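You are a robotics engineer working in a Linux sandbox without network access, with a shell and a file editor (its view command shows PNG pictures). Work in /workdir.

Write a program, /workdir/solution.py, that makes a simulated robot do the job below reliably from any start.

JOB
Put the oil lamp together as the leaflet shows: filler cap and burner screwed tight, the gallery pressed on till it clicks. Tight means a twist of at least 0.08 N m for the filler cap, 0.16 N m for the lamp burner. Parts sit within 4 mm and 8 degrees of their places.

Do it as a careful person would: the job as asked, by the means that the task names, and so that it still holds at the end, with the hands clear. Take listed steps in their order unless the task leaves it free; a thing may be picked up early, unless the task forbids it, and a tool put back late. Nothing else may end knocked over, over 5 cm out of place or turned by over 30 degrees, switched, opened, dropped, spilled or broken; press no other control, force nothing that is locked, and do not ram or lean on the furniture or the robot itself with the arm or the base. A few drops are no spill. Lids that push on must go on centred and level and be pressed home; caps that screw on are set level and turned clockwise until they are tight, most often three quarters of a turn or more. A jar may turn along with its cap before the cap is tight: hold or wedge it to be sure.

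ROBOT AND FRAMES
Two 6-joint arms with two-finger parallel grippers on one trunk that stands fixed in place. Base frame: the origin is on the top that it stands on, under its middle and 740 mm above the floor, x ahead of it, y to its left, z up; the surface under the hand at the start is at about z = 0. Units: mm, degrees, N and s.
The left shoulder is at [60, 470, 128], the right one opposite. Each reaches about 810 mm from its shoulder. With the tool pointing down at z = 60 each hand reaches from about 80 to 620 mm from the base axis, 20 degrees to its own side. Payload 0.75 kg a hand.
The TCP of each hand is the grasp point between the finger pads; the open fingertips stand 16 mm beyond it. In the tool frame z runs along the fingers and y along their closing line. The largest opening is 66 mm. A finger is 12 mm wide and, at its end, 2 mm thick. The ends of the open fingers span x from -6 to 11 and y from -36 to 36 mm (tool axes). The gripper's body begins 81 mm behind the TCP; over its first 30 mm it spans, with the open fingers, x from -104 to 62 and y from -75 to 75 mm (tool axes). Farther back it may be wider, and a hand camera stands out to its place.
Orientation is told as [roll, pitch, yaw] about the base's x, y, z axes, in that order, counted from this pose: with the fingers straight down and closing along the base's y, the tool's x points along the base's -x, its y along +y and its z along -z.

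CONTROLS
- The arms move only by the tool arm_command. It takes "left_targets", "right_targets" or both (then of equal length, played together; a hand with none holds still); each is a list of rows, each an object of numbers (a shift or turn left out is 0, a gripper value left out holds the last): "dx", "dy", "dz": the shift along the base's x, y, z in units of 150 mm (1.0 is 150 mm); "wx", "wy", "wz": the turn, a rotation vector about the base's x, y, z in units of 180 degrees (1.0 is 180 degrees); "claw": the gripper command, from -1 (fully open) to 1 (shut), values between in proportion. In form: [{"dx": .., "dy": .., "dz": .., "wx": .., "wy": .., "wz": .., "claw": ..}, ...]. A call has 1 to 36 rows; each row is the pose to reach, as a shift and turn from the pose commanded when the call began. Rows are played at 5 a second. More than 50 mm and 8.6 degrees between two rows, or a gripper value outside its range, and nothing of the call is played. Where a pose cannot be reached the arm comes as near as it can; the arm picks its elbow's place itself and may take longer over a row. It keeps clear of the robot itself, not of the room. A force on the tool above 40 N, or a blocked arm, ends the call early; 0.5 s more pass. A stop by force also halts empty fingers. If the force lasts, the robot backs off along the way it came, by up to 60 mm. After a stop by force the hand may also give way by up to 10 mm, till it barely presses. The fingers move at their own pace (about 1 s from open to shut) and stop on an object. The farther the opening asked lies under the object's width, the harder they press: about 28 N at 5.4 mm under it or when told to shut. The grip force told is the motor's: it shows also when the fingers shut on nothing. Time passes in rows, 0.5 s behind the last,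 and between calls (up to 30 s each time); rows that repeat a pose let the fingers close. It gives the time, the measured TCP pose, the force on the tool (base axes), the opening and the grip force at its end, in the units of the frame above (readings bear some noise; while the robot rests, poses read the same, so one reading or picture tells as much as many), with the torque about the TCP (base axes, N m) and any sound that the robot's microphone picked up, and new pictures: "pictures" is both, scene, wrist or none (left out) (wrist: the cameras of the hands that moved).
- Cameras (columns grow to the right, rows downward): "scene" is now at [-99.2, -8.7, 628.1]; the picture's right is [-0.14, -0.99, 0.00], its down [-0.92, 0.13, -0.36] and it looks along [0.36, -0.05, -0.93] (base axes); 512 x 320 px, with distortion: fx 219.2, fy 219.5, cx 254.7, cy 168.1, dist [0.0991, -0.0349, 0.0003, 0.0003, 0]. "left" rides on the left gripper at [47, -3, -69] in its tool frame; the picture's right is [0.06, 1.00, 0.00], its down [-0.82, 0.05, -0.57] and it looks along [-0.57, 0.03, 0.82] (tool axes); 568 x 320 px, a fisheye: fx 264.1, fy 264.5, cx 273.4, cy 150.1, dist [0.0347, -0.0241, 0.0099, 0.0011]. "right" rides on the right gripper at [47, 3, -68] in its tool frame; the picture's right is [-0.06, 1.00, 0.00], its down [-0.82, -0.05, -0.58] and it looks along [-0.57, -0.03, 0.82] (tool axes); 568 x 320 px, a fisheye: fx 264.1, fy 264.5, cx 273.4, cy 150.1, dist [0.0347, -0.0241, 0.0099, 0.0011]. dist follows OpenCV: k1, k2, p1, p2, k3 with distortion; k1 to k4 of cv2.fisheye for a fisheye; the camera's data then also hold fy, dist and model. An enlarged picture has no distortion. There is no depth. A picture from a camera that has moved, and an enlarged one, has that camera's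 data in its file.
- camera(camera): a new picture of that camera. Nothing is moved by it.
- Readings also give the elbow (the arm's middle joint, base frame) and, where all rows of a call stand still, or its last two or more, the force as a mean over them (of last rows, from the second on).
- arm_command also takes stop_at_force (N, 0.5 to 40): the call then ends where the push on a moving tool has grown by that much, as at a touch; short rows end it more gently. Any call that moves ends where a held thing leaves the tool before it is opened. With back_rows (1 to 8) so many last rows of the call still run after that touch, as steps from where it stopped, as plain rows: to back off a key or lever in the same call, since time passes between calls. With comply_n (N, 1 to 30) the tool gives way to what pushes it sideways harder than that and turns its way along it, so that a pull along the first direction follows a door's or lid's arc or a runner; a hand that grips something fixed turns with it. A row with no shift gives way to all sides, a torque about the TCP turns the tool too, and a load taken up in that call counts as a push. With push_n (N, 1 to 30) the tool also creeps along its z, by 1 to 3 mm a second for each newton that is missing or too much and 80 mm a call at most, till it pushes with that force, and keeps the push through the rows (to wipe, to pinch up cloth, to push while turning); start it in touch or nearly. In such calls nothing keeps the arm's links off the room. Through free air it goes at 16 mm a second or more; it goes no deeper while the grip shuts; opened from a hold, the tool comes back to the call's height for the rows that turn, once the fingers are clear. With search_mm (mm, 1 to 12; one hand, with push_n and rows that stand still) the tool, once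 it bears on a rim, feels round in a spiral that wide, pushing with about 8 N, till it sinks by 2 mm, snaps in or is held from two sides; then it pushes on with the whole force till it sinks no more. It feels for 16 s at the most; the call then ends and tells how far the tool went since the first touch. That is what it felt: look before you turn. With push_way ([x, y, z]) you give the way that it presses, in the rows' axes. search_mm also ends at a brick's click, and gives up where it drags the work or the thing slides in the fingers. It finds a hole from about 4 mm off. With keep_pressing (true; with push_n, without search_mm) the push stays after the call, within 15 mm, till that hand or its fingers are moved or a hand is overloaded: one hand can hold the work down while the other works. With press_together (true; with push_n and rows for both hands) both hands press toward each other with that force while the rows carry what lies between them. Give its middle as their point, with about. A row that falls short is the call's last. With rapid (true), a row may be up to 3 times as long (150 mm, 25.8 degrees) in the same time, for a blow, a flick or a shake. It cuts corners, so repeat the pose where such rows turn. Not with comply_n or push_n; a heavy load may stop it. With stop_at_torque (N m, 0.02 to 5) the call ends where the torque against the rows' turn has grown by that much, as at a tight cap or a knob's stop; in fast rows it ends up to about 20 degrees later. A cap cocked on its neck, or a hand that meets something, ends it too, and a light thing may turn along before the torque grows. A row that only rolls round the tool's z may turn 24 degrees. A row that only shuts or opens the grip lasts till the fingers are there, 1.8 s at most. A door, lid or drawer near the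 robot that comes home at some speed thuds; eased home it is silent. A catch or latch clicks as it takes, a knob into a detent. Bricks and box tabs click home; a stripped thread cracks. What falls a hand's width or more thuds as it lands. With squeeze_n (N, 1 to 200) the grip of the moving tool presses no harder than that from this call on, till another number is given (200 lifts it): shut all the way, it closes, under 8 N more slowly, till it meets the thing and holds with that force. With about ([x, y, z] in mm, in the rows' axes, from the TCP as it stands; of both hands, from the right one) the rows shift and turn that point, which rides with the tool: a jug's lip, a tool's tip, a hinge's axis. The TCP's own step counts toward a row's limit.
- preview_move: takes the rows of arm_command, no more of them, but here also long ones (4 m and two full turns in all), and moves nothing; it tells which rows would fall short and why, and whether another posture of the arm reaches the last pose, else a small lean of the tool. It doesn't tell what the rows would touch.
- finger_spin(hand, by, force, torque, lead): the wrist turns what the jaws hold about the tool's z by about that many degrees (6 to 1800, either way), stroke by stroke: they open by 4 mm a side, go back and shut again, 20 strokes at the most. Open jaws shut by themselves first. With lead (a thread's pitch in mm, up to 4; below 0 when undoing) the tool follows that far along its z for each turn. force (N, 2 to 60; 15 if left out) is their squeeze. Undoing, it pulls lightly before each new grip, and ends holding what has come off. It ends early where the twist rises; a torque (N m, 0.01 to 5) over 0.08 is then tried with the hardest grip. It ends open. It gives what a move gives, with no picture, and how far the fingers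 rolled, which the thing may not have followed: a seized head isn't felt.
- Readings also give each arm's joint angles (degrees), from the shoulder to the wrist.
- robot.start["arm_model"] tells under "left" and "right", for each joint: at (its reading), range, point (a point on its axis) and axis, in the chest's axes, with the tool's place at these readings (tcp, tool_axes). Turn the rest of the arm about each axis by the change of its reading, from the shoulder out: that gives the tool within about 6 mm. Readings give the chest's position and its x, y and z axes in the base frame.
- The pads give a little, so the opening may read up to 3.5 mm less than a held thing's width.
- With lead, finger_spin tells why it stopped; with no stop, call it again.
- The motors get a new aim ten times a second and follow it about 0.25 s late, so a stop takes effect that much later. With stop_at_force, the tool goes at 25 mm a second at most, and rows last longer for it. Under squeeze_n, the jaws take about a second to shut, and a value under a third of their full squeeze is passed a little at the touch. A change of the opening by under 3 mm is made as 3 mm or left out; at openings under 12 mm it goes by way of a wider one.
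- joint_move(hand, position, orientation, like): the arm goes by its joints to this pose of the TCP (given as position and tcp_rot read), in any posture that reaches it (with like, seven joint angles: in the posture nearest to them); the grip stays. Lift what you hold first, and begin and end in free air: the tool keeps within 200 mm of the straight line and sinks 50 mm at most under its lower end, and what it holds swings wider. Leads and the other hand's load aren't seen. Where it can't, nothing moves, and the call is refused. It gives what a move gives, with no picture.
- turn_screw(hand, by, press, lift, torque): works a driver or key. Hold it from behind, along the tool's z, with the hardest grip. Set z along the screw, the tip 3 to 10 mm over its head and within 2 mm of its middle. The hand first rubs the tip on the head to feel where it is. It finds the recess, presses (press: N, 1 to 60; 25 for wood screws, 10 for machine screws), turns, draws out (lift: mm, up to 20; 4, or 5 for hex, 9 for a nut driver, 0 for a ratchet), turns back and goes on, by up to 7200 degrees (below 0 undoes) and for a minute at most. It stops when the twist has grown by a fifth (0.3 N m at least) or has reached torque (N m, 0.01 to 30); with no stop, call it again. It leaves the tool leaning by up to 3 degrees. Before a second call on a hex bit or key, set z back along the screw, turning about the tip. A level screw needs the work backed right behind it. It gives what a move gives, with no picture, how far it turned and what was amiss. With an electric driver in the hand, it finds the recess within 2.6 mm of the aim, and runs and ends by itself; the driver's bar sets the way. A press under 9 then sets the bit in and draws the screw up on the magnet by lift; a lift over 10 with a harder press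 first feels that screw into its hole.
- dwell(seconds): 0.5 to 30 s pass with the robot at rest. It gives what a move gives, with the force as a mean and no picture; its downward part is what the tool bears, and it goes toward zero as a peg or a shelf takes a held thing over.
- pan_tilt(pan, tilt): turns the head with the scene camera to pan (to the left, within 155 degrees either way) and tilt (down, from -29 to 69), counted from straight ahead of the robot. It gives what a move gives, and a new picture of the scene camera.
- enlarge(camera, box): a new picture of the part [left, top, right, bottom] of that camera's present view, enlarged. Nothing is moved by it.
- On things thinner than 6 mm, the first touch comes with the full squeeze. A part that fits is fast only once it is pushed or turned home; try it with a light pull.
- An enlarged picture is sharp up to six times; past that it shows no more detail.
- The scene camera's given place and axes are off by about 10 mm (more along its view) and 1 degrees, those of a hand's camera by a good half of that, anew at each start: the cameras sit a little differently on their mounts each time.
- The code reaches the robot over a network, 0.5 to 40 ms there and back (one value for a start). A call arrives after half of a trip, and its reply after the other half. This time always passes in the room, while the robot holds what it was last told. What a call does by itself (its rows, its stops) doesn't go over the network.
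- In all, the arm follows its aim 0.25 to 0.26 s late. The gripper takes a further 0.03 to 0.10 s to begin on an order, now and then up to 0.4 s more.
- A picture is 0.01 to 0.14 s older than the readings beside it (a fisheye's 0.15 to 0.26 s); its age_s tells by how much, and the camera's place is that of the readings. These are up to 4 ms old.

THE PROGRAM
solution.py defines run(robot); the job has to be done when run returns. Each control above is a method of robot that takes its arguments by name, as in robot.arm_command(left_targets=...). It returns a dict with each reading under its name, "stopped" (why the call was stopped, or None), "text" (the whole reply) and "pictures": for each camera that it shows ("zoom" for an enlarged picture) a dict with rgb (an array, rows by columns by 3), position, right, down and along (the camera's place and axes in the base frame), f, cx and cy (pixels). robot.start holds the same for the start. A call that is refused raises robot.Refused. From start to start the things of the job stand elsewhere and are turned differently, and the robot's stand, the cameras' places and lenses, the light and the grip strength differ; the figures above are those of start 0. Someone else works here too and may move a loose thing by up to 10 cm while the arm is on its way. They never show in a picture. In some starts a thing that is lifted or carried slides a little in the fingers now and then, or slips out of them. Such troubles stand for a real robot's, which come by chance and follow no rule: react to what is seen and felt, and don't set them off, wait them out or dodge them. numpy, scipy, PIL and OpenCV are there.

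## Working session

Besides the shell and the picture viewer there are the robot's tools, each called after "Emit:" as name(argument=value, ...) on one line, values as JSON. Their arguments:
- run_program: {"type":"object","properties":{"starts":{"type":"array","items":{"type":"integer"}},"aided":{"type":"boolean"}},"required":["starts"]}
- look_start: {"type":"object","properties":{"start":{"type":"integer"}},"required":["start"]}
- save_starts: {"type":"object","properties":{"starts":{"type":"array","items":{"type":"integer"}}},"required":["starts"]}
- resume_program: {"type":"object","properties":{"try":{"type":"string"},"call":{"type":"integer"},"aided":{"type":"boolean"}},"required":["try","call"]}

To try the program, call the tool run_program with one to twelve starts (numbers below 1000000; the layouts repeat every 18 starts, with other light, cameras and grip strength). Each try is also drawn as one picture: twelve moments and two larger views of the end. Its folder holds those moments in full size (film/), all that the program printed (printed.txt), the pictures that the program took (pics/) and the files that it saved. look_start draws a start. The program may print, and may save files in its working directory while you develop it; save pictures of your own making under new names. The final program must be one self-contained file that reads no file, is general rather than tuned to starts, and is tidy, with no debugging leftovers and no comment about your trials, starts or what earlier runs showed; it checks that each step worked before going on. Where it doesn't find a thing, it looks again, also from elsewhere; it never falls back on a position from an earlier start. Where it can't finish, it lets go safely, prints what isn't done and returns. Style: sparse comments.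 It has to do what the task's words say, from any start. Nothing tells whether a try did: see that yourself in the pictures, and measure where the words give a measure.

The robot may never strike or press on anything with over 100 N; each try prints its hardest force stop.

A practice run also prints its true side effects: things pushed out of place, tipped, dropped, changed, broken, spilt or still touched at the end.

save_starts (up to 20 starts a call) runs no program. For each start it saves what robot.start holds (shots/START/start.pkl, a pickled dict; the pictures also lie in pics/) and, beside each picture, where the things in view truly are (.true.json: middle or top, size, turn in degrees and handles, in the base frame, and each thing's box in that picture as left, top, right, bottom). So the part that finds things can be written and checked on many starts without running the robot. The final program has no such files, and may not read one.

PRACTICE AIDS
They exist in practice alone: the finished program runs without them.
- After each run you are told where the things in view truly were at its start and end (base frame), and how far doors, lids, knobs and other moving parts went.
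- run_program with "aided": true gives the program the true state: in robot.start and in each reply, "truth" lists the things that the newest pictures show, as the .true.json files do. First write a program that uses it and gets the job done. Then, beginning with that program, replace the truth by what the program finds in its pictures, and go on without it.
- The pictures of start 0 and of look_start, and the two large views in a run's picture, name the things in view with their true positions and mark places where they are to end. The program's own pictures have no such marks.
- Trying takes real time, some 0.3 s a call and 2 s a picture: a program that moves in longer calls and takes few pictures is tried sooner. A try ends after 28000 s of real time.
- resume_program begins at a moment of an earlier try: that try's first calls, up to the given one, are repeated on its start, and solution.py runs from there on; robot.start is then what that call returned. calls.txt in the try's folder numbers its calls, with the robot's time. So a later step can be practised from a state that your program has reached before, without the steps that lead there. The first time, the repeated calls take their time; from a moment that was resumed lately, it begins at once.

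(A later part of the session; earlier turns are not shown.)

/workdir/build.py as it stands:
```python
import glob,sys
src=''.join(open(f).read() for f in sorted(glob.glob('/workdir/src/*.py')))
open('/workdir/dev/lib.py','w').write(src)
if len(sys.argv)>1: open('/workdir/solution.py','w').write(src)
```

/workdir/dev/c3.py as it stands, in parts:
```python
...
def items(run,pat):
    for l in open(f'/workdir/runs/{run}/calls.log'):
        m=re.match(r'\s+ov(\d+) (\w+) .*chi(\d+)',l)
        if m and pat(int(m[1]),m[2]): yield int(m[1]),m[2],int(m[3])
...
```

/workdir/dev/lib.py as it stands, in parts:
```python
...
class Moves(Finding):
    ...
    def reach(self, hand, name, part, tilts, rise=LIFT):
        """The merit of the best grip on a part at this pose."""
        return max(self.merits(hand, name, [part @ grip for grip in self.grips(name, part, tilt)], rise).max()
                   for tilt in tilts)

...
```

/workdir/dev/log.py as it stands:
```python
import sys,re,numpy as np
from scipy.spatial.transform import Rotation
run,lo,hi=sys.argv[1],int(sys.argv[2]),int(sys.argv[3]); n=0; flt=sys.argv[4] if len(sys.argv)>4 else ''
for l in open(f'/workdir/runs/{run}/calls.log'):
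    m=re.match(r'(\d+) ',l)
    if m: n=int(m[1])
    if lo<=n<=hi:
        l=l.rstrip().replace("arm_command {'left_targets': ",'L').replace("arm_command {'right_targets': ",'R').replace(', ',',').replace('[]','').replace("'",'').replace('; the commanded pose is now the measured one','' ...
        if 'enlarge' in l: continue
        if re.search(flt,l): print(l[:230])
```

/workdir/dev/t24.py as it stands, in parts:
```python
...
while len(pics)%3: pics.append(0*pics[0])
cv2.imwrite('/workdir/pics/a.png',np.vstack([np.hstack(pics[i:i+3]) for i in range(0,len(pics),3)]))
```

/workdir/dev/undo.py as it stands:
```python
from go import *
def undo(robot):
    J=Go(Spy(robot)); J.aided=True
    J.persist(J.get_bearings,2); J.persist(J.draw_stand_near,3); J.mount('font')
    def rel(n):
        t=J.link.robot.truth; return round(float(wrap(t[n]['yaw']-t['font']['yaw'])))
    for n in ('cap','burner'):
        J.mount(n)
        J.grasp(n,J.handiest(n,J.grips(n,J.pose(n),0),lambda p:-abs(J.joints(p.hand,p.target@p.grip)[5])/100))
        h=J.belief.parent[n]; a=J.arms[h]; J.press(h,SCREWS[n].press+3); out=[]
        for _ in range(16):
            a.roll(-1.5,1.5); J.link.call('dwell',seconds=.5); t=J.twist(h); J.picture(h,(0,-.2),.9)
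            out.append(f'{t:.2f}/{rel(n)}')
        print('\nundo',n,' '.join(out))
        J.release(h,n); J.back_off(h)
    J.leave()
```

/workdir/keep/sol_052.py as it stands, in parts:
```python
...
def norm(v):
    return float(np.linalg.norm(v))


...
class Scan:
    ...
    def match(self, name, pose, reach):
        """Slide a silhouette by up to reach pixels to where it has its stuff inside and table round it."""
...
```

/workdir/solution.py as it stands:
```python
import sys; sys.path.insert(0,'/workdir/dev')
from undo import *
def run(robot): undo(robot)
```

Emit:
run_program(starts=[2012,2014,2016,1016], aided=true)

```text
start 2012: the program ran to its end; ended at 735 s after 583 calls; force stops 0; side effects: none; picture: runs/054_start2012/film.png
truly, at the start (base frame, mm): iron lamp stand middle [326.0, 1.0, 13.0], turned -87.0 degrees; brass lamp font middle [206.0, 294.0, 30.0], turned -104.0 degrees; shade ring middle [409.0, 306.0, 6.0], turned -95.0 degrees; round wick middle [221.0, -114.0, 13.0], turned 26.0 degrees; flame spreader middle [589.0, -72.0, 16.0], turned 17.0 degrees; glass chimney middle [476.0, -33.0, 75.0], turned -139.0 degrees; green lamp shade middle [375.0, -239.0, 44.0], turned -44.0 degrees; filler cap middle [164.0, 66.0, 8.0], turned 124.0 degrees; lamp burner middle [123.0, -142.0, 14.0], turned -73.0 degrees; chimney gallery middle [103.0, -238.0, 14.0], turned 153.0 degrees; drilled block middle [433.0, 130.0, 10.0], turned -90.0 degrees; oil lamp leaflet middle [610.0, 263.0, 133.0], turned -88.0 degrees
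truly, at the end (base frame, mm): iron lamp stand middle [326.0, 1.0, 13.0], turned -87.0 degrees; brass lamp font middle [328.0, 1.0, 40.0], turned 86.0 degrees; shade ring middle [409.0, 306.0, 6.0], turned -95.0 degrees; round wick middle [221.0, -114.0, 13.0], turned 26.0 degrees; flame spreader middle [589.0, -72.0, 16.0], turned 17.0 degrees; glass chimney middle [476.0, -33.0, 75.0], turned -139.0 degrees; green lamp shade middle [375.0, -239.0, 44.0], turned -44.0 degrees; filler cap middle [331.0, 51.0, 62.0], turned 153.0 degrees; lamp burner middle [321.0, 5.0, 96.0], turned -116.0 degrees; chimney gallery middle [103.0, -238.0, 14.0], turned 153.0 degrees
c0.16 c0.10 c0.19 c0.26 
undo cap -0.16/50 -0.14/50 -0.21/52 -0.23/53 -0.16/53 -0.18/54 -0.16/56 -0.17/57 -0.13/58 -0.14/59 -0.13/61 -0.06/61 -0.16/63 -0.15/64 -0.12/66 -0.09/67
b0.24 b0.26 
undo burner -0.29/142 -0.31/143 -0.24/145 -0.32/146 -0.17/147 -0.27/147 -0.20/148 -0.20/147 -0.22/147 -0.25/149 -0.21/150 -0.25/152 -0.22/153 -0.18/155 -0.16/156 -0.18/158
The right hand could not draw back: out of the right arm's reach.

start 2014: the program ran to its end; ended at 641 s after 487 calls; force stops 0; side effects: none; picture: runs/054_start2014/film.png
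truly, at the start (base frame, mm): iron lamp stand middle [176.0, -17.0, 13.0], turned -167.0 degrees; brass lamp font middle [55.0, 244.0, 30.0], turned -60.0 degrees; shade ring middle [246.0, 265.0, 6.0], turned -103.0 degrees; round wick middle [302.0, -65.0, 13.0], turned -76.0 degrees; flame spreader middle [368.0, -153.0, 16.0], turned -103.0 degrees; glass chimney middle [450.0, -96.0, 75.0], turned -28.0 degrees; green lamp shade middle [261.0, -297.0, 44.0], turned -54.0 degrees; filler cap middle [-80.0, -142.0, 8.0], turned -90.0 degrees; lamp burner middle [20.0, -118.0, 34.0], turned -120.0 degrees; chimney gallery middle [110.0, -273.0, 14.0], turned 79.0 degrees; drilled block middle [333.0, 80.0, 10.0], turned -90.0 degrees; oil lamp leaflet middle [485.0, 253.0, 133.0], turned -90.0 degrees
truly, at the end (base frame, mm): iron lamp stand middle [177.0, -17.0, 13.0], turned -166.0 degrees; brass lamp font middle [177.0, -18.0, 40.0], turned -54.0 degrees; shade ring middle [246.0, 265.0, 6.0], turned -103.0 degrees; round wick middle [302.0, -65.0, 13.0], turned -76.0 degrees; flame spreader middle [368.0, -153.0, 16.0], turned -103.0 degrees; glass chimney middle [450.0, -96.0, 75.0], turned -28.0 degrees; green lamp shade middle [261.0, -297.0, 44.0], turned -54.0 degrees; filler cap middle [207.0, -58.0, 62.0], turned -109.0 degrees; lamp burner middle [170.0, -18.0, 96.0], turned -87.0 degrees; chimney gallery middle [110.0, -273.0, 14.0], turned 79.0 degrees; oil lamp leaflet middle [485.0, 253.0, 133.0], turned -90.0 degrees
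c0.17 c0.18 
undo cap -0.09/-75 -0.11/-75 -0.17/-73 -0.17/-71 -0.15/-71 -0.15/-70 -0.15/-68 -0.15/-67 -0.13/-65 -0.16/-65 -0.13/-63 -0.12/-62 -0.09/-60 -0.08/-59 -0.12/-57 -0.09/-55
b0.24 b0.23 
undo burner -0.21/-53 -0.28/-53 -0.31/-52 -0.29/-51 -0.28/-50 -0.23/-48 -0.25/-47 -0.24/-45 -0.16/-44 -0.18/-42 -0.14/-40 -0.17/-39 -0.13/-37 -0.15/-36 -0.07/-34 -0.07/-33

start 2016: the program ran to its end; ended at 754 s after 572 calls; force stops 0; side effects: none; picture: runs/054_start2016/film.png
truly, at the start (base frame, mm): iron lamp stand middle [244.0, -6.0, 13.0], turned -98.0 degrees; brass lamp font middle [114.0, 200.0, 30.0], turned -25.0 degrees; shade ring middle [308.0, 244.0, 6.0], turned -100.0 degrees; round wick middle [99.0, -141.0, 13.0], turned -26.0 degrees; flame spreader middle [379.0, -199.0, 16.0], turned 174.0 degrees; glass chimney middle [92.0, -231.0, 75.0], turned -21.0 degrees; green lamp shade middle [352.0, -330.0, 44.0], turned 121.0 degrees; filler cap middle [367.0, -88.0, 8.0], turned 21.0 degrees; lamp burner middle [235.0, -176.0, 14.0], turned 160.0 degrees; chimney gallery middle [212.0, -393.0, 14.0], turned -97.0 degrees; drilled block middle [383.0, 80.0, 10.0], turned -90.0 degrees; oil lamp leaflet middle [554.0, 183.0, 133.0], turned -94.0 degrees
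truly, at the end (base frame, mm): iron lamp stand middle [244.0, -7.0, 13.0], turned -98.0 degrees; brass lamp font middle [243.0, -7.0, 40.0], turned -111.0 degrees; shade ring middle [308.0, 244.0, 6.0], turned -100.0 degrees; round wick middle [99.0, -141.0, 13.0], turned -26.0 degrees; flame spreader middle [379.0, -199.0, 16.0], turned 174.0 degrees; glass chimney middle [92.0, -231.0, 75.0], turned -21.0 degrees; green lamp shade middle [352.0, -330.0, 44.0], turned 121.0 degrees; filler cap middle [225.0, -53.0, 62.0], turned 53.0 degrees; lamp burner middle [236.0, -10.0, 96.0], turned -65.0 degrees; chimney gallery middle [212.0, -393.0, 14.0], turned -97.0 degrees
c0.23 c0.27 
undo cap -0.17/142 -0.20/143 -0.19/144 -0.20/146 -0.20/147 -0.17/149 -0.17/151 -0.13/152 -0.17/154 -0.10/155 -0.16/156 -0.08/158 -0.14/158 -0.14/160 -0.11/162 -0.10/163
b0.30 b0.25 
undo burner -0.29/25 -0.30/26 -0.31/28 -0.29/28 -0.32/29 -0.26/31 -0.20/32 -0.23/34 -0.23/35 -0.16/37 -0.21/38 -0.17/40 -0.14/42 -0.14/43 -0.12/45 -0.13/46

start 1016: the program ran to its end; ended at 671 s after 520 calls; force stops 0; side effects: none; picture: runs/054_start1016/film.png
truly, at the start (base frame, mm): iron lamp stand middle [282.0, 84.0, 13.0], turned -104.0 degrees; brass lamp font middle [229.0, 334.0, 30.0], turned -58.0 degrees; shade ring middle [413.0, 348.0, 6.0], turned -94.0 degrees; round wick middle [274.0, -322.0, 13.0], turned -137.0 degrees; flame spreader middle [300.0, -112.0, 16.0], turned -65.0 degrees; glass chimney middle [422.0, -28.0, 75.0], turned 95.0 degrees; green lamp shade middle [514.0, -144.0, 44.0], turned 80.0 degrees; filler cap middle [446.0, 33.0, 8.0], turned -125.0 degrees; lamp burner middle [392.0, -114.0, 14.0], turned 56.0 degrees;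 chimney gallery middle [169.0, -150.0, 14.0], turned -39.0 degrees; drilled block middle [433.0, 180.0, 10.0], turned -90.0 degrees; oil lamp leaflet middle [599.0, 248.0, 133.0], turned -89.0 degrees
truly, at the end (base frame, mm): iron lamp stand middle [282.0, 83.0, 13.0], turned -103.0 degrees; brass lamp font middle [282.0, 81.0, 40.0], turned -126.0 degrees; shade ring middle [413.0, 348.0, 6.0], turned -94.0 degrees; round wick middle [274.0, -322.0, 13.0], turned -137.0 degrees; flame spreader middle [300.0, -112.0, 16.0], turned -65.0 degrees; glass chimney middle [422.0, -28.0, 75.0], turned 95.0 degrees; green lamp shade middle [514.0, -144.0, 44.0], turned 80.0 degrees; filler cap middle [253.0, 41.0, 62.0], turned -161.0 degrees; lamp burner middle [275.0, 83.0, 96.0], turned -102.0 degrees; chimney gallery middle [169.0, -150.0, 14.0], turned -39.0 degrees; drilled block middle [433.0, 180.0, 10.0], turned -90.0 degrees
c0.21 c0.16 
undo cap -0.13/-50 -0.09/-50 -0.11/-50 -0.14/-49 -0.12/-48 -0.19/-47 -0.17/-46 -0.19/-44 -0.14/-44 -0.13/-42 -0.16/-41 -0.13/-39 -0.11/-39 -0.12/-37 -0.14/-36 -0.10/-35
b0.25 b0.28 
undo burner -0.29/4 -0.29/4 -0.34/6 -0.31/7 -0.34/8 -0.31/10 -0.30/11 -0.31/13 -0.30/14 -0.24/15 -0.28/16 -0.22/18 -0.19/20 -0.20/21 -0.13/23 -0.11/25
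```

```bash
cd /workdir && cp keep/sol_052.py solution.py && cat > dev/t28.py <<'E'
import glob,re,numpy as np,collections
S=collections.defaultdict(list)
for d in sorted(glob.glob('/workdir/runs/05[0134]*/calls.log')):
    part=None; prev=None; run=collections.defaultdict(list)
    for l in open(d):
        if l.startswith('# mount '): part=l.split()[2]
        m=re.match(r"(\d+) arm_command \{'(\w+)_targets': (\d+)(.*?)\} [\d.]+ \[(.*?)\] \[(.*?)\] F \[(.*?)\] T \[(.*?)\] o ([\d.]+) ([\d.-]+) (.*)",l)
        if m and part in('cap','burner'):
            yaw=float(m[6].split(',')[2]); T=float(m[8].split(',')[2]); p=np.array(eval(m[5]))
            if prev is not None and prev[0]==m[2]:
                dy=(yaw-prev[1]+180)%360-180
                if abs(dy)>40 and np.linalg.norm(p-prev[2])<5:
                    if 'stop_at_torque' in m[4] and 'grew' not in m[11]: run[part+' running'].append(T)
                    elif float(m[10])<2: run['free back'].append(T)
            prev=(m[2],yaw,p)
    for k,v in run.items(): S[k].append((np.mean(v),np.std(v),len(v)))
for k,v in S.items():
    v=np.array(v); print(k,len(v),'mean',v[:,0].mean().round(3),'spread between runs',v[:,0].std().round(3),'min/max',v[:,0].min().round(3),v[:,0].max().round(3),'within',v[:,1].mean().round(3),'n',v[:,2].mean().round(1))
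E
python3 dev/t28.py; python3 dev/log.py 054_start2014 100 270 | grep -B1 "dwell" | cut -c1-150 | head -60
```

```text
cap running 40 mean 0.034 spread between runs 0.015 min/max 0.007 0.061 within 0.03 n 7.0
free back 40 mean -0.008 spread between runs 0.009 min/max -0.027 0.008 within 0.025 n 15.6
burner running 40 mean 0.055 spread between runs 0.015 min/max 0.023 0.111 within 0.027 n 7.5
192 R2} 289.6 [207.8,-47.1,71.3] [-2.1,-1.2,71.7] F [-2.0,-2.6,2.1] T [0.18,-0.22,0.16] o 23.7 32.7 
193 dwell {seconds: 0.5} [l F0.7 T0.02,r F1.8 T0.17]
194 R2} 291.5 [208.0,-47.0,71.3] [-2.0,-1.5,66.8] F [1.5,5.4,7.5] T [-0.38,-0.02,0.28] o 23.7 32.9 
195 dwell {seconds: 0.5} [l F-0.2 T-0.04,r F8.2 T0.21]
--
206 R2} 304.8 [204.6,-51.1,74.1] [2.0,1.2,-125.7] F [0.3,3.3,1.2] T [0.0,0.06,0.21] o 24.0 32.8 
207 dwell {seconds: 0.5} [l F-0.3 T-0.02,r F0.9 T0.23]
--
225 L1} 333.5 [207.8,-50.8,75.8] [-3.2,1.2,-66.6] F [5.0,-12.5,8.1] T [0.36,-0.01,-0.12] o 23.4 32.6 
226 dwell {seconds: 0.5} [l F6.8 T-0.11,r F-0.1 T0.01]
228 L1} 335.3 [208.0,-50.9,75.8] [-3.1,1.2,-65.2] F [4.6,-13.2,5.7] T [0.31,0.08,-0.21] o 23.4 33.5 
229 dwell {seconds: 0.5} [l F4.4 T-0.12,r F0.6 T-0.01]
231 L1} 337.1 [208.1,-50.7,75.8] [-3.1,1.3,-63.9] F [3.6,-7.0,3.0] T [0.15,-0.21,-0.2] o 23.4 32.6 
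232 dwell {seconds: 0.5} [l F2.8 T-0.18,r F0.2 T0.02]
234 L1} 338.8 [208.2,-50.5,75.8] [-3.0,1.4,-61.9] F [1.1,-2.3,2.5] T [0.05,0.0,-0.16] o 23.4 32.5 
235 dwell {seconds: 0.5} [l F1.9 T-0.17,r F0.5 T-0.01]
237 L1} 340.6 [208.8,-50.4,75.9] [-3.0,1.5,-60.8] F [-0.9,4.8,0.0] T [-0.18,-0.13,-0.14] o 23.4 33.2 
238 dwell {seconds: 0.5} [l F0.4 T-0.15,r F0.5 T0.0]
240 L1} 342.4 [209.1,-50.3,75.9] [-2.9,1.6,-59.1] F [0.1,1.8,0.0] T [-0.11,-0.17,-0.16] o 23.4 33.4 
241 dwell {seconds: 0.5} [l F-0.2 T-0.14,r F0.6 T0.01]
243 L1} 344.2 [209.2,-50.2,75.9] [-2.9,1.6,-57.6] F [2.7,-4.5,2.6] T [0.07,0.07,-0.16] o 23.4 33.6 
244 dwell {seconds: 0.5} [l F1.1 T-0.15,r F0.2 T-0.01]
246 L1} 345.9 [209.2,-50.1,75.9] [-2.8,1.7,-56.3] F [-0.3,0.5,-0.4] T [-0.18,-0.2,-0.19] o 23.4 32.9 
247 dwell {seconds: 0.5} [l F-0.2 T-0.14,r F0.4 T-0.01]
249 L1} 347.7 [209.2,-50.1,75.9] [-2.7,1.8,-54.5] F [1.5,-4.6,2.5] T [0.01,0.11,-0.13] o 23.4 33.5 
250 dwell {seconds: 0.5} [l F0.9 T-0.13,r F1.3 T-0.01]
252 L1} 349.5 [209.3,-50.0,75.9] [-2.7,1.8,-53.0] F [0.3,4.0,0.6] T [-0.2,-0.2,-0.09] o 23.4 32.6 
253 dwell {seconds: 0.5} [l F-0.2 T-0.15,r F0.9 T0.03]
255 L1} 351.2 [209.3,-49.9,75.9] [-2.6,1.9,-51.4] F [2.4,-5.7,1.8] T [0.13,0.09,-0.15] o 23.4 33.6 
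256 dwell {seconds: 0.5} [l F2.5 T-0.14,r F0.3 T-0.01]
258 L1} 353.0 [209.0,-49.5,75.8] [-2.6,2.0,-50.0] F [0.5,0.5,0.3] T [-0.05,-0.2,-0.12] o 23.4 32.9 
259 dwell {seconds: 0.5} [l F0.4 T-0.12,r F0.4 T0.03]
261 L1} 354.8 [209.1,-49.5,75.8] [-2.5,2.0,-48.2] F [1.9,-6.3,2.4] T [0.17,0.1,-0.14] o 23.4 32.7 
262 dwell {seconds: 0.5} [l F2.9 T-0.1,r F-0.2 T0.0]
264 L1} 356.6 [209.1,-49.4,75.8] [-2.4,2.1,-47.0] F [0.9,-4.4,1.7] T [0.1,0.11,-0.12] o 23.4 33.0 
265 dwell {seconds: 0.5} [l F1.7 T-0.08,r F0.5 T0.03]
267 L1} 358.4 [209.1,-49.4,75.9] [-2.4,2.2,-45.4] F [0.8,1.5,-0.4] T [-0.11,-0.18,-0.1] o 23.4 32.8 
268 dwell {seconds: 0.5} [l F-0.3 T-0.12,r F0.5 T0.04]
```

```bash
cd /workdir && python3 build.py final && cmp solution.py keep/sol_052.py && echo same
```

```text
same
```

Emit:
run_program(starts=[3001,3002,3003,3004,3005,3006,3007,3008,3013,3015,3016,3018])

```text
start 3001: the program ran to its end; ended at 1034 s after 792 calls; force stops 0; side effects: none; picture: runs/055_start3001/film.png
truly, at the start (base frame, mm): iron lamp stand middle [363.0, 50.0, 13.0], turned -90.0 degrees; brass lamp font middle [150.0, 267.0, 30.0], turned -130.0 degrees; shade ring middle [365.0, 310.0, 6.0], turned -102.0 degrees; round wick middle [261.0, -88.0, 13.0], turned -75.0 degrees; flame spreader middle [496.0, 84.0, 16.0], turned -161.0 degrees; glass chimney middle [433.0, -99.0, 75.0], turned -22.0 degrees; green lamp shade middle [190.0, -243.0, 44.0], turned 121.0 degrees; filler cap middle [328.0, 201.0, 8.0], turned 93.0 degrees; lamp burner middle [582.0, -30.0, 14.0], turned 38.0 degrees; chimney gallery middle [406.0, -260.0, 14.0], turned -47.0 degrees; drilled block middle [483.0, 180.0, 10.0], turned -90.0 degrees; oil lamp leaflet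 middle [662.0, 320.0, 133.0], turned -90.0 degrees
truly, at the end (base frame, mm): iron lamp stand middle [363.0, 49.0, 13.0], turned -90.0 degrees; brass lamp font middle [364.0, 49.0, 40.0], turned 119.0 degrees; shade ring middle [365.0, 49.0, 92.0], turned -151.0 degrees; round wick middle [365.0, 49.0, 119.0], turned -75.0 degrees; flame spreader middle [365.0, 48.0, 128.0], turned -162.0 degrees; glass chimney middle [365.0, 49.0, 184.0], turned -24.0 degrees; green lamp shade middle [366.0, 50.0, 133.0], turned 152.0 degrees; filler cap middle [340.0, 93.0, 62.0], turned 45.0 degrees; chimney gallery middle [364.0, 49.0, 110.0], turned -48.0 degrees
The font is on.
The cap bore a twist of 0.18 N m.
The cap bore a twist of 0.19 N m.
The cap is on.
Trying again: things have been moved.
The burner bore a twist of 0.29 N m.
The burner bore a twist of 0.28 N m.
The burner is on.
The ring is on.
The wick is on.
The spreader is on.
The gallery is on.
The chimney is on.
The shade is on.
The lamp is put together.

start 3002: the program ran to its end; ended at 985 s after 783 calls; force stops 0; side effects: none; picture: runs/055_start3002/film.png
truly, at the start (base frame, mm): iron lamp stand middle [326.0, 1.0, 13.0], turned -87.0 degrees; brass lamp font middle [206.0, 294.0, 30.0], turned -104.0 degrees; shade ring middle [409.0, 306.0, 6.0], turned -95.0 degrees; round wick middle [221.0, -114.0, 13.0], turned 26.0 degrees; flame spreader middle [589.0, -72.0, 16.0], turned 17.0 degrees; glass chimney middle [476.0, -33.0, 75.0], turned -139.0 degrees; green lamp shade middle [375.0, -239.0, 44.0], turned -44.0 degrees; filler cap middle [164.0, 66.0, 8.0], turned 124.0 degrees; lamp burner middle [123.0, -142.0, 14.0], turned -73.0 degrees; chimney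 gallery middle [103.0, -238.0, 14.0], turned 153.0 degrees; drilled block middle [433.0, 130.0, 10.0], turned -90.0 degrees; oil lamp leaflet middle [610.0, 263.0, 133.0], turned -88.0 degrees
truly, at the end (base frame, mm): iron lamp stand middle [326.0, 1.0, 13.0], turned -87.0 degrees; brass lamp font middle [327.0, 1.0, 40.0], turned 111.0 degrees; shade ring middle [327.0, 0.0, 92.0], turned -156.0 degrees; round wick middle [328.0, 1.0, 119.0], turned 51.0 degrees; glass chimney middle [327.0, 0.0, 184.0], turned -129.0 degrees; green lamp shade middle [328.0, 1.0, 133.0], turned -36.0 degrees; filler cap middle [310.0, 48.0, 62.0], turned 83.0 degrees; lamp burner middle [322.0, 5.0, 96.0], turned -126.0 degrees
The font is on.
The cap bore a twist of 0.21 N m.
The cap bore a twist of 0.16 N m.
The cap is on.
The burner bore a twist of 0.25 N m.
The burner bore a twist of 0.27 N m.
The burner is on.
The ring is on.
The wick is on.
The spreader is on.
The gallery is on.
The chimney is on.
The shade is on.
The lamp is put together.

start 3003: the program ran to its end; ended at 1217 s after 860 calls; force stops 0; side effects: none; picture: runs/055_start3003/film.png
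truly, at the start (base frame, mm): iron lamp stand middle [175.0, 4.0, 13.0], turned -79.0 degrees; brass lamp font middle [145.0, 247.0, 30.0], turned -91.0 degrees; shade ring middle [308.0, 262.0, 6.0], turned -91.0 degrees; round wick middle [342.0, 54.0, 13.0], turned 119.0 degrees; flame spreader middle [245.0, -170.0, 16.0], turned -65.0 degrees; glass chimney middle [453.0, 28.0, 75.0], turned -69.0 degrees; green lamp shade middle [344.0, -288.0, 44.0], turned 65.0 degrees; filler cap middle [-22.0, -92.0, 8.0], turned 74.0 degrees; lamp burner middle [143.0, -246.0, 14.0], turned -142.0 degrees; chimney gallery middle [409.0, -106.0, 14.0], turned 102.0 degrees; drilled block middle [333.0, 130.0, 10.0], turned -90.0 degrees; oil lamp leaflet middle [501.0, 321.0, 133.0], turned -91.0 degrees
truly, at the end (base frame, mm): iron lamp stand middle [176.0, 9.0, 13.0], turned -79.0 degrees; brass lamp font middle [176.0, 10.0, 40.0], turned -59.0 degrees; shade ring middle [175.0, 9.0, 92.0], turned -172.0 degrees; round wick middle [175.0, 9.0, 119.0], turned 98.0 degrees; flame spreader middle [21.0, -56.0, 7.0], turned 114.0 degrees; glass chimney middle [453.0, 28.0, 75.0], turned -69.0 degrees; green lamp shade middle [344.0, -288.0, 44.0], turned 65.0 degrees; filler cap middle [202.0, -33.0, 62.0], turned -44.0 degrees; lamp burner middle [174.0, 3.0, 96.0], turned -20.0 degrees; chimney gallery middle [409.0, -106.0, 14.0], turned 102.0 degrees; oil lamp leaflet middle [501.0, 321.0, 133.0], turned -91.0 degrees
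The font is on.
The cap bore a twist of 0.19 N m.
The cap bore a twist of 0.15 N m.
The cap is on.
The burner bore a twist of 0.29 N m.
The burner bore a twist of 0.27 N m.
The burner is on.
The ring is on.
The wick is on.
Trying again: things have been moved.
Trying again: the fingers missed the spreader.
Trying again: the fingers missed the spreader.
Trying again: the fingers missed the spreader.
Trying again: the right hand met something.
Trying again: no way to reach the spreader.
Trying again: no way to reach the spreader.
Giving up: no way to reach the spreader.
Not put on: spreader, gallery, chimney, shade.

start 3004: the program ran to its end; ended at 915 s after 716 calls; force stops 0; side effects: none; picture: runs/055_start3004/film.png
truly, at the start (base frame, mm): iron lamp stand middle [176.0, -17.0, 13.0], turned -167.0 degrees; brass lamp font middle [55.0, 244.0, 30.0], turned -60.0 degrees; shade ring middle [246.0, 265.0, 6.0], turned -103.0 degrees; round wick middle [302.0, -65.0, 13.0], turned -76.0 degrees; flame spreader middle [368.0, -153.0, 16.0], turned -103.0 degrees; glass chimney middle [450.0, -96.0, 75.0], turned -28.0 degrees; green lamp shade middle [261.0, -297.0, 44.0], turned -54.0 degrees; filler cap middle [-80.0, -142.0, 8.0], turned -90.0 degrees; lamp burner middle [20.0, -118.0, 34.0], turned -120.0 degrees; chimney gallery middle [110.0, -273.0, 14.0], turned 79.0 degrees; drilled block middle [333.0, 80.0, 10.0], turned -90.0 degrees; oil lamp leaflet middle [485.0, 253.0, 133.0], turned -90.0 degrees
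truly, at the end (base frame, mm): iron lamp stand middle [177.0, -16.0, 13.0], turned -167.0 degrees; brass lamp font middle [176.0, -16.0, 40.0], turned -47.0 degrees; shade ring middle [176.0, -16.0, 92.0], turned 158.0 degrees; round wick middle [175.0, -16.0, 119.0], turned -69.0 degrees; flame spreader middle [176.0, -15.0, 128.0], turned -96.0 degrees; glass chimney middle [176.0, -16.0, 184.0], turned 24.0 degrees; green lamp shade middle [177.0, -16.0, 133.0], turned -1.0 degrees; filler cap middle [210.0, -52.0, 62.0], turned -166.0 degrees; chimney gallery middle [176.0, -16.0, 110.0], turned 104.0 degrees; oil lamp leaflet middle [485.0, 253.0, 133.0], turned -90.0 degrees
The font is on.
The cap bore a twist of 0.38 N m.
The cap bore a twist of 0.24 N m.
The cap is on.
The burner bore a twist of 0.31 N m.
The burner bore a twist of 0.26 N m.
The burner is on.
The ring is on.
The wick is on.
The spreader is on.
The gallery is on.
The chimney is on.
The shade is on.
The lamp is put together.

start 3005: the program ran to its end; ended at 968 s after 766 calls; force stops 0; side effects: none; picture: runs/055_start3005/film.png
truly, at the start (base frame, mm): iron lamp stand middle [259.0, 116.0, 13.0], turned -93.0 degrees; brass lamp font middle [186.0, 299.0, 30.0], turned 107.0 degrees; shade ring middle [364.0, 352.0, 6.0], turned -91.0 degrees; round wick middle [65.0, 143.0, 13.0], turned 134.0 degrees; flame spreader middle [524.0, 71.0, 16.0], turned -133.0 degrees; glass chimney middle [419.0, 109.0, 75.0], turned -30.0 degrees; green lamp shade middle [403.0, -163.0, 44.0], turned -1.0 degrees; filler cap middle [142.0, -140.0, 8.0], turned -166.0 degrees; lamp burner middle [230.0, -59.0, 14.0], turned 65.0 degrees; chimney gallery middle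 [181.0, -224.0, 14.0], turned 50.0 degrees; drilled block middle [383.0, 230.0, 10.0], turned -90.0 degrees; oil lamp leaflet middle [545.0, 374.0, 133.0], turned -89.0 degrees
truly, at the end (base frame, mm): iron lamp stand middle [263.0, 111.0, 13.0], turned -94.0 degrees; brass lamp font middle [263.0, 112.0, 40.0], turned 64.0 degrees; shade ring middle [263.0, 113.0, 92.0], turned -126.0 degrees; glass chimney middle [263.0, 112.0, 184.0], turned -36.0 degrees; green lamp shade middle [263.0, 114.0, 133.0], turned -3.0 degrees; lamp burner middle [263.0, 119.0, 96.0], turned 174.0 degrees; oil lamp leaflet middle [545.0, 374.0, 133.0], turned -89.0 degrees; drilled block middle [383.0, 230.0, 10.0], turned -90.0 degrees
The font is on.
The cap bore a twist of 0.20 N m.
The cap bore a twist of 0.16 N m.
The cap is on.
The burner bore a twist of 0.26 N m.
The burner bore a twist of 0.24 N m.
The burner is on.
The ring is on.
The wick is on.
The spreader is on.
The gallery is on.
The chimney is on.
The shade is on.
The lamp is put together.

start 3006: the program ran to its end; ended at 1048 s after 814 calls; force stops 0; side effects: none; picture: runs/055_start3006/film.png
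truly, at the start (base frame, mm): iron lamp stand middle [244.0, -6.0, 13.0], turned -98.0 degrees; brass lamp font middle [114.0, 200.0, 30.0], turned -25.0 degrees; shade ring middle [308.0, 244.0, 6.0], turned -100.0 degrees; round wick middle [99.0, -141.0, 13.0], turned -26.0 degrees; flame spreader middle [379.0, -199.0, 16.0], turned 174.0 degrees; glass chimney middle [92.0, -231.0, 75.0], turned -21.0 degrees; green lamp shade middle [352.0, -330.0, 44.0], turned 121.0 degrees; filler cap middle [367.0, -88.0, 8.0], turned 21.0 degrees; lamp burner middle [235.0, -176.0, 14.0], turned 160.0 degrees; chimney gallery middle [212.0, -393.0, 14.0], turned -97.0 degrees; drilled block middle [383.0, 80.0, 10.0], turned -90.0 degrees; oil lamp leaflet middle [554.0, 183.0, 133.0], turned -94.0 degrees
truly, at the end (base frame, mm): iron lamp stand middle [244.0, -7.0, 13.0], turned -98.0 degrees; brass lamp font middle [244.0, -7.0, 40.0], turned -143.0 degrees; shade ring middle [245.0, -8.0, 92.0], turned -179.0 degrees; flame spreader middle [244.0, -7.0, 128.0], turned -140.0 degrees; glass chimney middle [244.0, -7.0, 184.0], turned -65.0 degrees; green lamp shade middle [245.0, -8.0, 133.0], turned -177.0 degrees; filler cap middle [205.0, -37.0, 62.0], turned -45.0 degrees; lamp burner middle [242.0, -14.0, 96.0], turned -17.0 degrees
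The font is on.
The cap bore a twist of 0.30 N m.
The cap bore a twist of 0.14 N m.
The cap is on.
The burner bore a twist of 0.30 N m.
The burner bore a twist of 0.29 N m.
The burner is on.
The ring is on.
The wick is on.
The spreader is on.
The gallery is on.
The chimney is on.
The shade is on.
The lamp is put together.

start 3007: the program ran to its end; ended at 1107 s after 845 calls; force stops 0; side effects: none; picture: runs/055_start3007/film.png
truly, at the start (base frame, mm): iron lamp stand middle [175.0, 60.0, 13.0], turned -88.0 degrees; brass lamp font middle [-26.0, 303.0, 30.0], turned 95.0 degrees; shade ring middle [196.0, 338.0, 6.0], turned -83.0 degrees; round wick middle [354.0, -52.0, 13.0], turned -55.0 degrees; flame spreader middle [202.0, -69.0, 16.0], turned 84.0 degrees; glass chimney middle [-159.0, -80.0, 75.0], turned 72.0 degrees; green lamp shade middle [227.0, -208.0, 44.0], turned 96.0 degrees; filler cap middle [49.0, 68.0, 8.0], turned -126.0 degrees; lamp burner middle [22.0, -105.0, 14.0], turned -152.0 degrees; chimney gallery middle [30.0, -291.0, 14.0], turned -161.0 degrees; oil lamp leaflet middle [456.0, 340.0, 133.0], turned -92.0 degrees; drilled block middle [283.0, 180.0, 10.0], turned -90.0 degrees
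truly, at the end (base frame, mm): iron lamp stand middle [176.0, 59.0, 13.0], turned -88.0 degrees; brass lamp font middle [176.0, 59.0, 40.0], turned 161.0 degrees; shade ring middle [176.0, 60.0, 92.0], turned -167.0 degrees; round wick middle [176.0, 60.0, 119.0], turned -30.0 degrees; flame spreader middle [176.0, 60.0, 128.0], turned 127.0 degrees; glass chimney middle [177.0, 60.0, 184.0], turned 6.0 degrees; green lamp shade middle [177.0, 58.0, 133.0], turned 139.0 degrees; filler cap middle [129.0, 76.0, 62.0], turned -116.0 degrees; chimney gallery middle [176.0, 59.0, 110.0], turned 60.0 degrees; oil lamp leaflet middle [456.0, 340.0, 133.0], turned -92.0 degrees; drilled block middle [283.0, 180.0, 10.0], turned -90.0 degrees
The font is on.
The cap bore a twist of 0.26 N m.
The cap bore a twist of 0.19 N m.
The cap is on.
Trying again: no clear way for the left arm.
The burner bore a twist of 0.23 N m.
The burner bore a twist of 0.25 N m.
The burner is on.
The ring is on.
The wick is on.
The spreader is on.
The gallery is on.
The chimney is on.
The shade is on.
The lamp is put together.

start 3008: the program ran to its end; ended at 1024 s after 784 calls; force stops 0; side effects: none; picture: runs/055_start3008/film.png
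truly, at the start (base frame, mm): iron lamp stand middle [166.0, 43.0, 13.0], turned -88.0 degrees; brass lamp font middle [68.0, 289.0, 30.0], turned 86.0 degrees; shade ring middle [238.0, 289.0, 6.0], turned -92.0 degrees; round wick middle [-133.0, 53.0, 13.0], turned -58.0 degrees; flame spreader middle [25.0, 124.0, 16.0], turned -21.0 degrees; glass chimney middle [328.0, 20.0, 75.0], turned -177.0 degrees; green lamp shade middle [275.0, -266.0, 44.0], turned 145.0 degrees; filler cap middle [150.0, -97.0, 8.0], turned 52.0 degrees; lamp burner middle [323.0, -67.0, 14.0], turned 148.0 degrees; chimney gallery middle [38.0, -137.0, 14.0], turned -170.0 degrees; oil lamp leaflet middle [460.0, 273.0, 133.0], turned -90.0 degrees; drilled block middle [283.0, 180.0, 10.0], turned -90.0 degrees
truly, at the end (base frame, mm): iron lamp stand middle [166.0, 43.0, 13.0], turned -88.0 degrees; brass lamp font middle [166.0, 42.0, 40.0], turned 42.0 degrees; shade ring middle [166.0, 43.0, 92.0], turned -130.0 degrees; flame spreader middle [167.0, 42.0, 128.0], turned -31.0 degrees; glass chimney middle [166.0, 43.0, 184.0], turned -158.0 degrees; green lamp shade middle [164.0, 43.0, 133.0], turned 121.0 degrees; filler cap middle [203.0, 76.0, 62.0], turned 19.0 degrees; lamp burner middle [163.0, 49.0, 96.0], turned -150.0 degrees; chimney gallery middle [166.0, 42.0, 110.0], turned 134.0 degrees; oil lamp leaflet middle [460.0, 273.0, 133.0], turned -90.0 degrees; drilled block middle [283.0, 180.0, 10.0], turned -90.0 degrees
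The font is on.
The cap bore a twist of 0.16 N m.
The cap bore a twist of 0.15 N m.
The cap is on.
Trying again: things have been moved.
The burner bore a twist of 0.25 N m.
The burner bore a twist of 0.24 N m.
The burner is on.
The ring is on.
The wick is on.
The spreader is on.
The gallery is on.
The chimney is on.
The shade is on.
The lamp is put together.

start 3013: the program ran to its end; ended at 1013 s after 809 calls; force stops 0; side effects: none; picture: runs/055_start3013/film.png
truly, at the start (base frame, mm): iron lamp stand middle [368.0, 53.0, 13.0], turned -91.0 degrees; brass lamp font middle [156.0, 111.0, 30.0], turned 78.0 degrees; shade ring middle [394.0, 367.0, 6.0], turned 173.0 degrees; round wick middle [251.0, -141.0, 13.0], turned 10.0 degrees; flame spreader middle [308.0, 174.0, 16.0], turned -96.0 degrees; glass chimney middle [486.0, -80.0, 75.0], turned 97.0 degrees; green lamp shade middle [412.0, -274.0, 44.0], turned -15.0 degrees; filler cap middle [316.0, -79.0, 8.0], turned 13.0 degrees; lamp burner middle [176.0, -105.0, 14.0], turned -83.0 degrees; chimney gallery middle [528.0, 22.0, 14.0], turned 38.0 degrees; drilled block middle [483.0, 180.0, 10.0], turned -90.0 degrees; oil lamp leaflet middle [662.0, 320.0, 133.0], turned -90.0 degrees
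truly, at the end (base frame, mm): iron lamp stand middle [368.0, 52.0, 13.0], turned -92.0 degrees; brass lamp font middle [368.0, 52.0, 40.0], turned 98.0 degrees; shade ring middle [368.0, 51.0, 92.0], turned 155.0 degrees; flame spreader middle [368.0, 52.0, 128.0], turned -61.0 degrees; glass chimney middle [367.0, 51.0, 184.0], turned 100.0 degrees; green lamp shade middle [368.0, 52.0, 133.0], turned 49.0 degrees; filler cap middle [361.0, 101.0, 62.0], turned 6.0 degrees; chimney gallery middle [368.0, 52.0, 110.0], turned 52.0 degrees
The font is on.
The cap bore a twist of 0.17 N m.
The cap bore a twist of 0.17 N m.
The cap is on.
The burner bore a twist of 0.30 N m.
The burner bore a twist of 0.27 N m.
The burner is on.
The ring is on.
The wick is on.
The spreader is on.
The gallery is on.
The chimney is on.
The shade is on.
The lamp is put together.

start 3015: the program ran to its end; ended at 1152 s after 898 calls; force stops 0; side effects: none; picture: runs/055_start3015/film.png
truly, at the start (base frame, mm): iron lamp stand middle [456.0, 51.0, 13.0], turned -98.0 degrees; brass lamp font middle [299.0, 259.0, 30.0], turned -83.0 degrees; shade ring middle [466.0, 321.0, 6.0], turned -11.0 degrees; round wick middle [225.0, -222.0, 13.0], turned -151.0 degrees; flame spreader middle [312.0, 113.0, 16.0], turned 122.0 degrees; glass chimney middle [422.0, -143.0, 75.0], turned 9.0 degrees; green lamp shade middle [452.0, -273.0, 44.0], turned 106.0 degrees; filler cap middle [215.0, 70.0, 8.0], turned 150.0 degrees; lamp burner middle [338.0, -82.0, 14.0], turned 50.0 degrees; chimney gallery middle [290.0, 10.0, 14.0], turned 142.0 degrees; drilled block middle [483.0, 180.0, 10.0], turned -90.0 degrees; oil lamp leaflet middle [662.0,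 320.0, 133.0], turned -90.0 degrees
truly, at the end (base frame, mm): iron lamp stand middle [424.0, 71.0, 13.0], turned -95.0 degrees; brass lamp font middle [425.0, 71.0, 40.0], turned 120.0 degrees; shade ring middle [424.0, 72.0, 92.0], turned -25.0 degrees; flame spreader middle [425.0, 71.0, 128.0], turned 96.0 degrees; glass chimney middle [424.0, 72.0, 184.0], turned -2.0 degrees; green lamp shade middle [424.0, 72.0, 133.0], turned -173.0 degrees; filler cap middle [400.0, 115.0, 62.0], turned 147.0 degrees; lamp burner middle [419.0, 75.0, 96.0], turned -121.0 degrees; chimney gallery middle [425.0, 71.0, 110.0], turned 131.0 degrees
The font is on.
The cap bore a twist of 0.26 N m.
The cap bore a twist of 0.19 N m.
The cap is on.
Trying again: the fingers missed the burner.
Trying again: the fingers missed the burner.
The burner bore a twist of 0.26 N m.
The burner bore a twist of 0.26 N m.
The burner is on.
The ring is on.
The wick is on.
The spreader is on.
The gallery is on.
The chimney is on.
The shade is on.
The lamp is put together.

start 3016: the program ran to its end; ended at 1061 s after 838 calls; force stops 0; side effects: none; picture: runs/055_start3016/film.png
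truly, at the start (base frame, mm): iron lamp stand middle [313.0, 0.0, 13.0], turned -90.0 degrees; brass lamp font middle [102.0, 207.0, 30.0], turned 179.0 degrees; shade ring middle [270.0, 253.0, 6.0], turned 12.0 degrees; round wick middle [172.0, 66.0, 13.0], turned 39.0 degrees; flame spreader middle [430.0, -63.0, 16.0], turned 136.0 degrees; glass chimney middle [512.0, -79.0, 75.0], turned 130.0 degrees; green lamp shade middle [358.0, -221.0, 44.0], turned 89.0 degrees; filler cap middle [188.0, -2.0, 8.0], turned 23.0 degrees; lamp burner middle [131.0, -242.0, 14.0], turned -101.0 degrees; chimney gallery middle [139.0, -81.0, 14.0], turned 13.0 degrees; drilled block middle [433.0, 130.0, 10.0], turned -90.0 degrees; oil lamp leaflet middle [583.0, 286.0, 133.0], turned -88.0 degrees
truly, at the end (base frame, mm): iron lamp stand middle [313.0, 0.0, 13.0], turned -90.0 degrees; brass lamp font middle [315.0, 0.0, 40.0], turned 100.0 degrees; shade ring middle [315.0, 1.0, 92.0], turned 21.0 degrees; round wick middle [314.0, 0.0, 119.0], turned 17.0 degrees; glass chimney middle [315.0, 1.0, 184.0], turned 156.0 degrees; green lamp shade middle [316.0, 2.0, 133.0], turned 144.0 degrees; filler cap middle [306.0, 49.0, 62.0], turned 4.0 degrees; chimney gallery middle [315.0, 0.0, 110.0], turned 32.0 degrees; oil lamp leaflet middle [583.0, 286.0, 133.0], turned -88.0 degrees
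The font is on.
The cap bore a twist of 0.25 N m.
The cap bore a twist of 0.12 N m.
The cap is on.
The burner bore a twist of 0.25 N m.
The burner bore a twist of 0.32 N m.
The burner is on.
Trying again: stopped in row 8 (left hand): the held thing left the tool; the commanded pose is now the measured one.
The ring is on.
The wick is on.
The spreader is on.
The gallery is on.
The chimney is on.
The shade is on.
The lamp is put together.

start 3018: the program ran to its end; ended at 1027 s after 801 calls; force stops 0; side effects: none; picture: runs/055_start3018/film.png
truly, at the start (base frame, mm): iron lamp stand middle [339.0, -66.0, 13.0], turned -87.0 degrees; brass lamp font middle [252.0, 219.0, 30.0], turned 79.0 degrees; shade ring middle [428.0, 209.0, 6.0], turned -83.0 degrees; round wick middle [170.0, -211.0, 13.0], turned -173.0 degrees; flame spreader middle [127.0, 2.0, 16.0], turned -82.0 degrees; glass chimney middle [388.0, -389.0, 75.0], turned -26.0 degrees; green lamp shade middle [603.0, -218.0, 44.0], turned 160.0 degrees; filler cap middle [349.0, -281.0, 8.0], turned -102.0 degrees; lamp burner middle [508.0, -53.0, 14.0], turned 73.0 degrees; chimney gallery middle [211.0, -295.0, 14.0], turned 140.0 degrees; drilled block middle [483.0, 80.0, 10.0], turned -90.0 degrees; oil lamp leaflet middle [659.0, 172.0, 133.0], turned -91.0 degrees
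truly, at the end (base frame, mm): iron lamp stand middle [340.0, -64.0, 13.0], turned -88.0 degrees; brass lamp font middle [341.0, -64.0, 40.0], turned -175.0 degrees; shade ring middle [342.0, -64.0, 92.0], turned -135.0 degrees; round wick middle [342.0, -64.0, 119.0], turned -129.0 degrees; flame spreader middle [341.0, -64.0, 128.0], turned -97.0 degrees; glass chimney middle [342.0, -64.0, 184.0], turned 36.0 degrees; green lamp shade middle [343.0, -64.0, 133.0], turned -154.0 degrees; filler cap middle [291.0, -68.0, 62.0], turned -97.0 degrees; chimney gallery middle [341.0, -64.0, 110.0], turned -129.0 degrees
The font is on.
The cap bore a twist of 0.15 N m.
The cap bore a twist of 0.15 N m.
The cap is on.
The burner bore a twist of 0.29 N m.
The burner bore a twist of 0.28 N m.
The burner is on.
The ring is on.
The wick is on.
The spreader is on.
The gallery is on.
The chimney is on.
The shade is on.
The lamp is put together.
```

```bash
cd /workdir
ls runs/055_start3003/pics | grep png | sed -n '1p;$p'; ls runs/055_start3003/pics | grep -c png; python3 - <<'E'
import re,glob,json
calls=[l.split() for l in open('/workdir/runs/055_start3003/calls.txt')]
pics=sorted(glob.glob('/workdir/runs/055_start3003/pics/*.json'))
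print(open(pics[-5]).read()[:600])
print([p.split('/')[-1] for p in pics[-6:]])
print(' '.join(f'{c[0]}:{c[1]}' for c in calls if c[3]=='pan_tilt'))
E
```

```text
000_left.png
910_zoom.png
257
{"position": [-58.4, -182.9, 182.6], "right": [-0.7558, 0.6495, 0.0829], "down": [0.4619, 0.439, 0.7707], "along": [0.4642, 0.6208, -0.6318], "f": 592.7, "cx": 280.4, "cy": 471.5, "age_s": 0.184}
['903_zoom.json', '905_zoom.json', '906_zoom.json', '908_zoom.json', '909_zoom.json', '910_zoom.json']
3:7.1 492:677.8 535:739.9 568:783.5 611:840.4 653:896.4 694:950.8 727:994.4 760:1039.5 804:1096.4 823:1139.1 842:1178.7
```

View /workdir/runs/055_start3003/film.png

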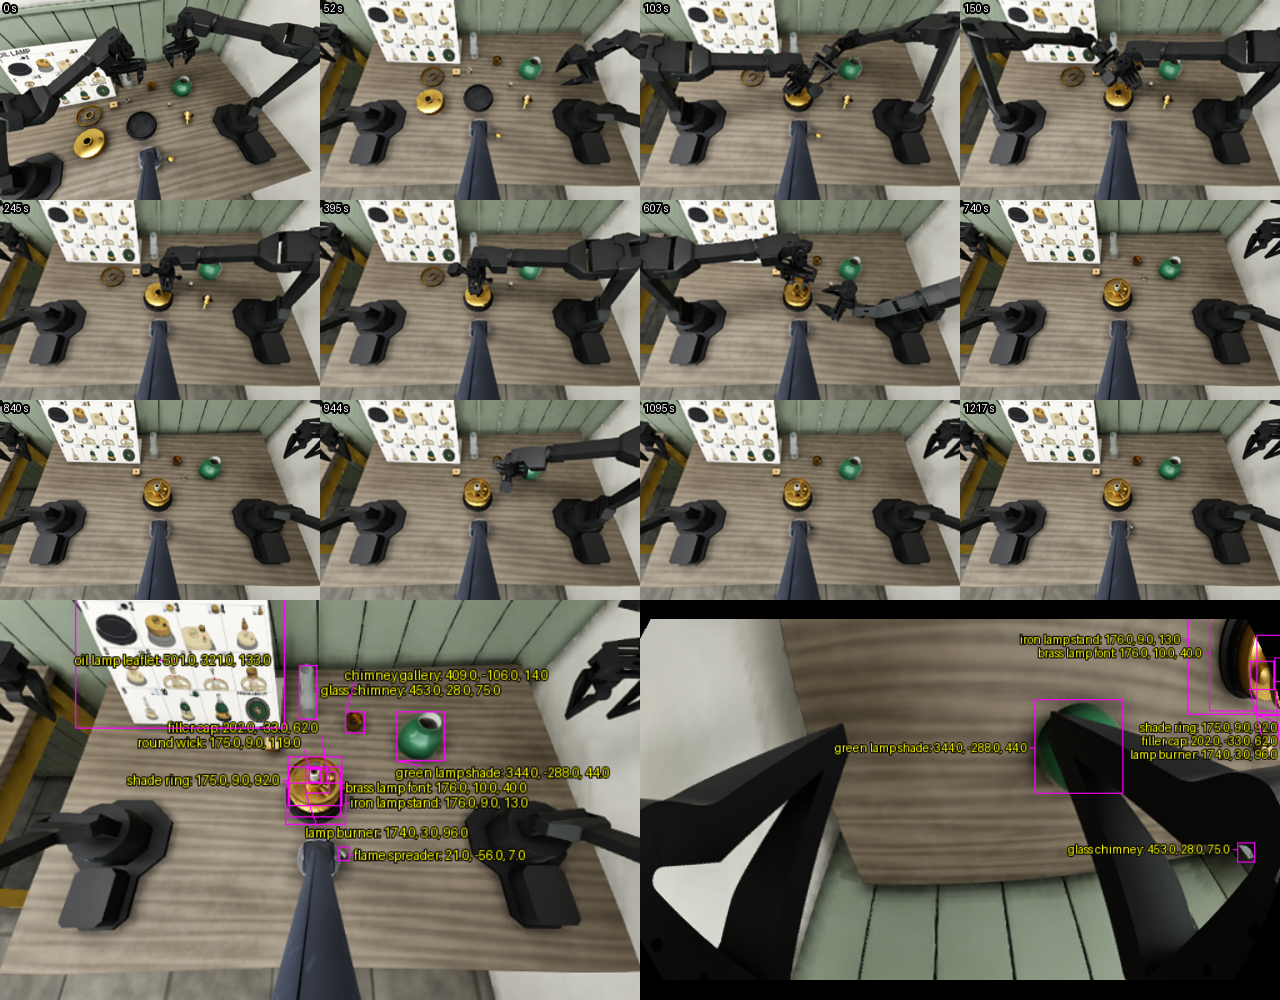

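```bash
cd /workdir && cat > dev/m3.py <<'E'
import sys,cv2,numpy as np,glob,json
# m3.py width run lo hi [hand-only]
w=int(sys.argv[1]); d=glob.glob(f'/workdir/runs/{sys.argv[2].replace("_","_start")}')[0]; ims=[]
for f in sorted(glob.glob(d+'/pics/*_zoom.png'),key=lambda f:int(f.split('/')[-1].split('_')[0])):
    k=int(f.split('/')[-1].split('_')[0]); im=cv2.imread(f)
    if int(sys.argv[3])<=k<=int(sys.argv[4]) and (len(sys.argv)<6 or im.shape[0]==im.shape[1]):
        s=w/max(im.shape[:2]); im=cv2.resize(im,None,fx=s,fy=s,interpolation=cv2.INTER_AREA); cv2.putText(im,str(k),(2,14),0,.5,(0,255,255)); ims.append(im)
n=1500//w; S=np.zeros((-(-len(ims)//n)*w,n*w,3),np.uint8)
for i,im in enumerate(ims): S[i//n*w:i//n*w+im.shape[0],i%n*w:i%n*w+im.shape[1]]=im
cv2.imwrite('/workdir/pics/a.png',S); print(len(ims))
E
ls runs/055_start3003/pics | grep png | awk -F_ '$1>480 && $1<800 {printf "%s%s ",$1,substr($2,1,1)}'; python3 dev/m3.py 250 055_3003 505 700 h
```

```text
481z 484z 485z 487z 501z 505z 506z 526z 527z 530z 531z 534z 535z 539s 540z 541z 542z 543z 544z 545z 547z 549z 550z 553z 555z 556z 558z 572z 583s 584z 585z 586z 587z 588z 589z 591z 593z 594z 595z 597z 598z 600z 617s 618z 619z 620z 621z 622z 623z 625z 627z 628z 629z 631z 632z 634z 647z 661s 662z 663z 664z 665z 666z 667z 669z 671z 672z 673z 675z 676z 678z 692z 704s 705z 706z 707z 708z 709z 710z 712z 714z 715z 716z 718z 719z 721z 734z 746s 747z 748z 749z 750z 751z 752z 754z 756z 757z 758z 760z 761z 763z 779s 780z 781z 782z 783z 784z 785z 787z 789z 790z 791z 793z 794z 796z 28
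```

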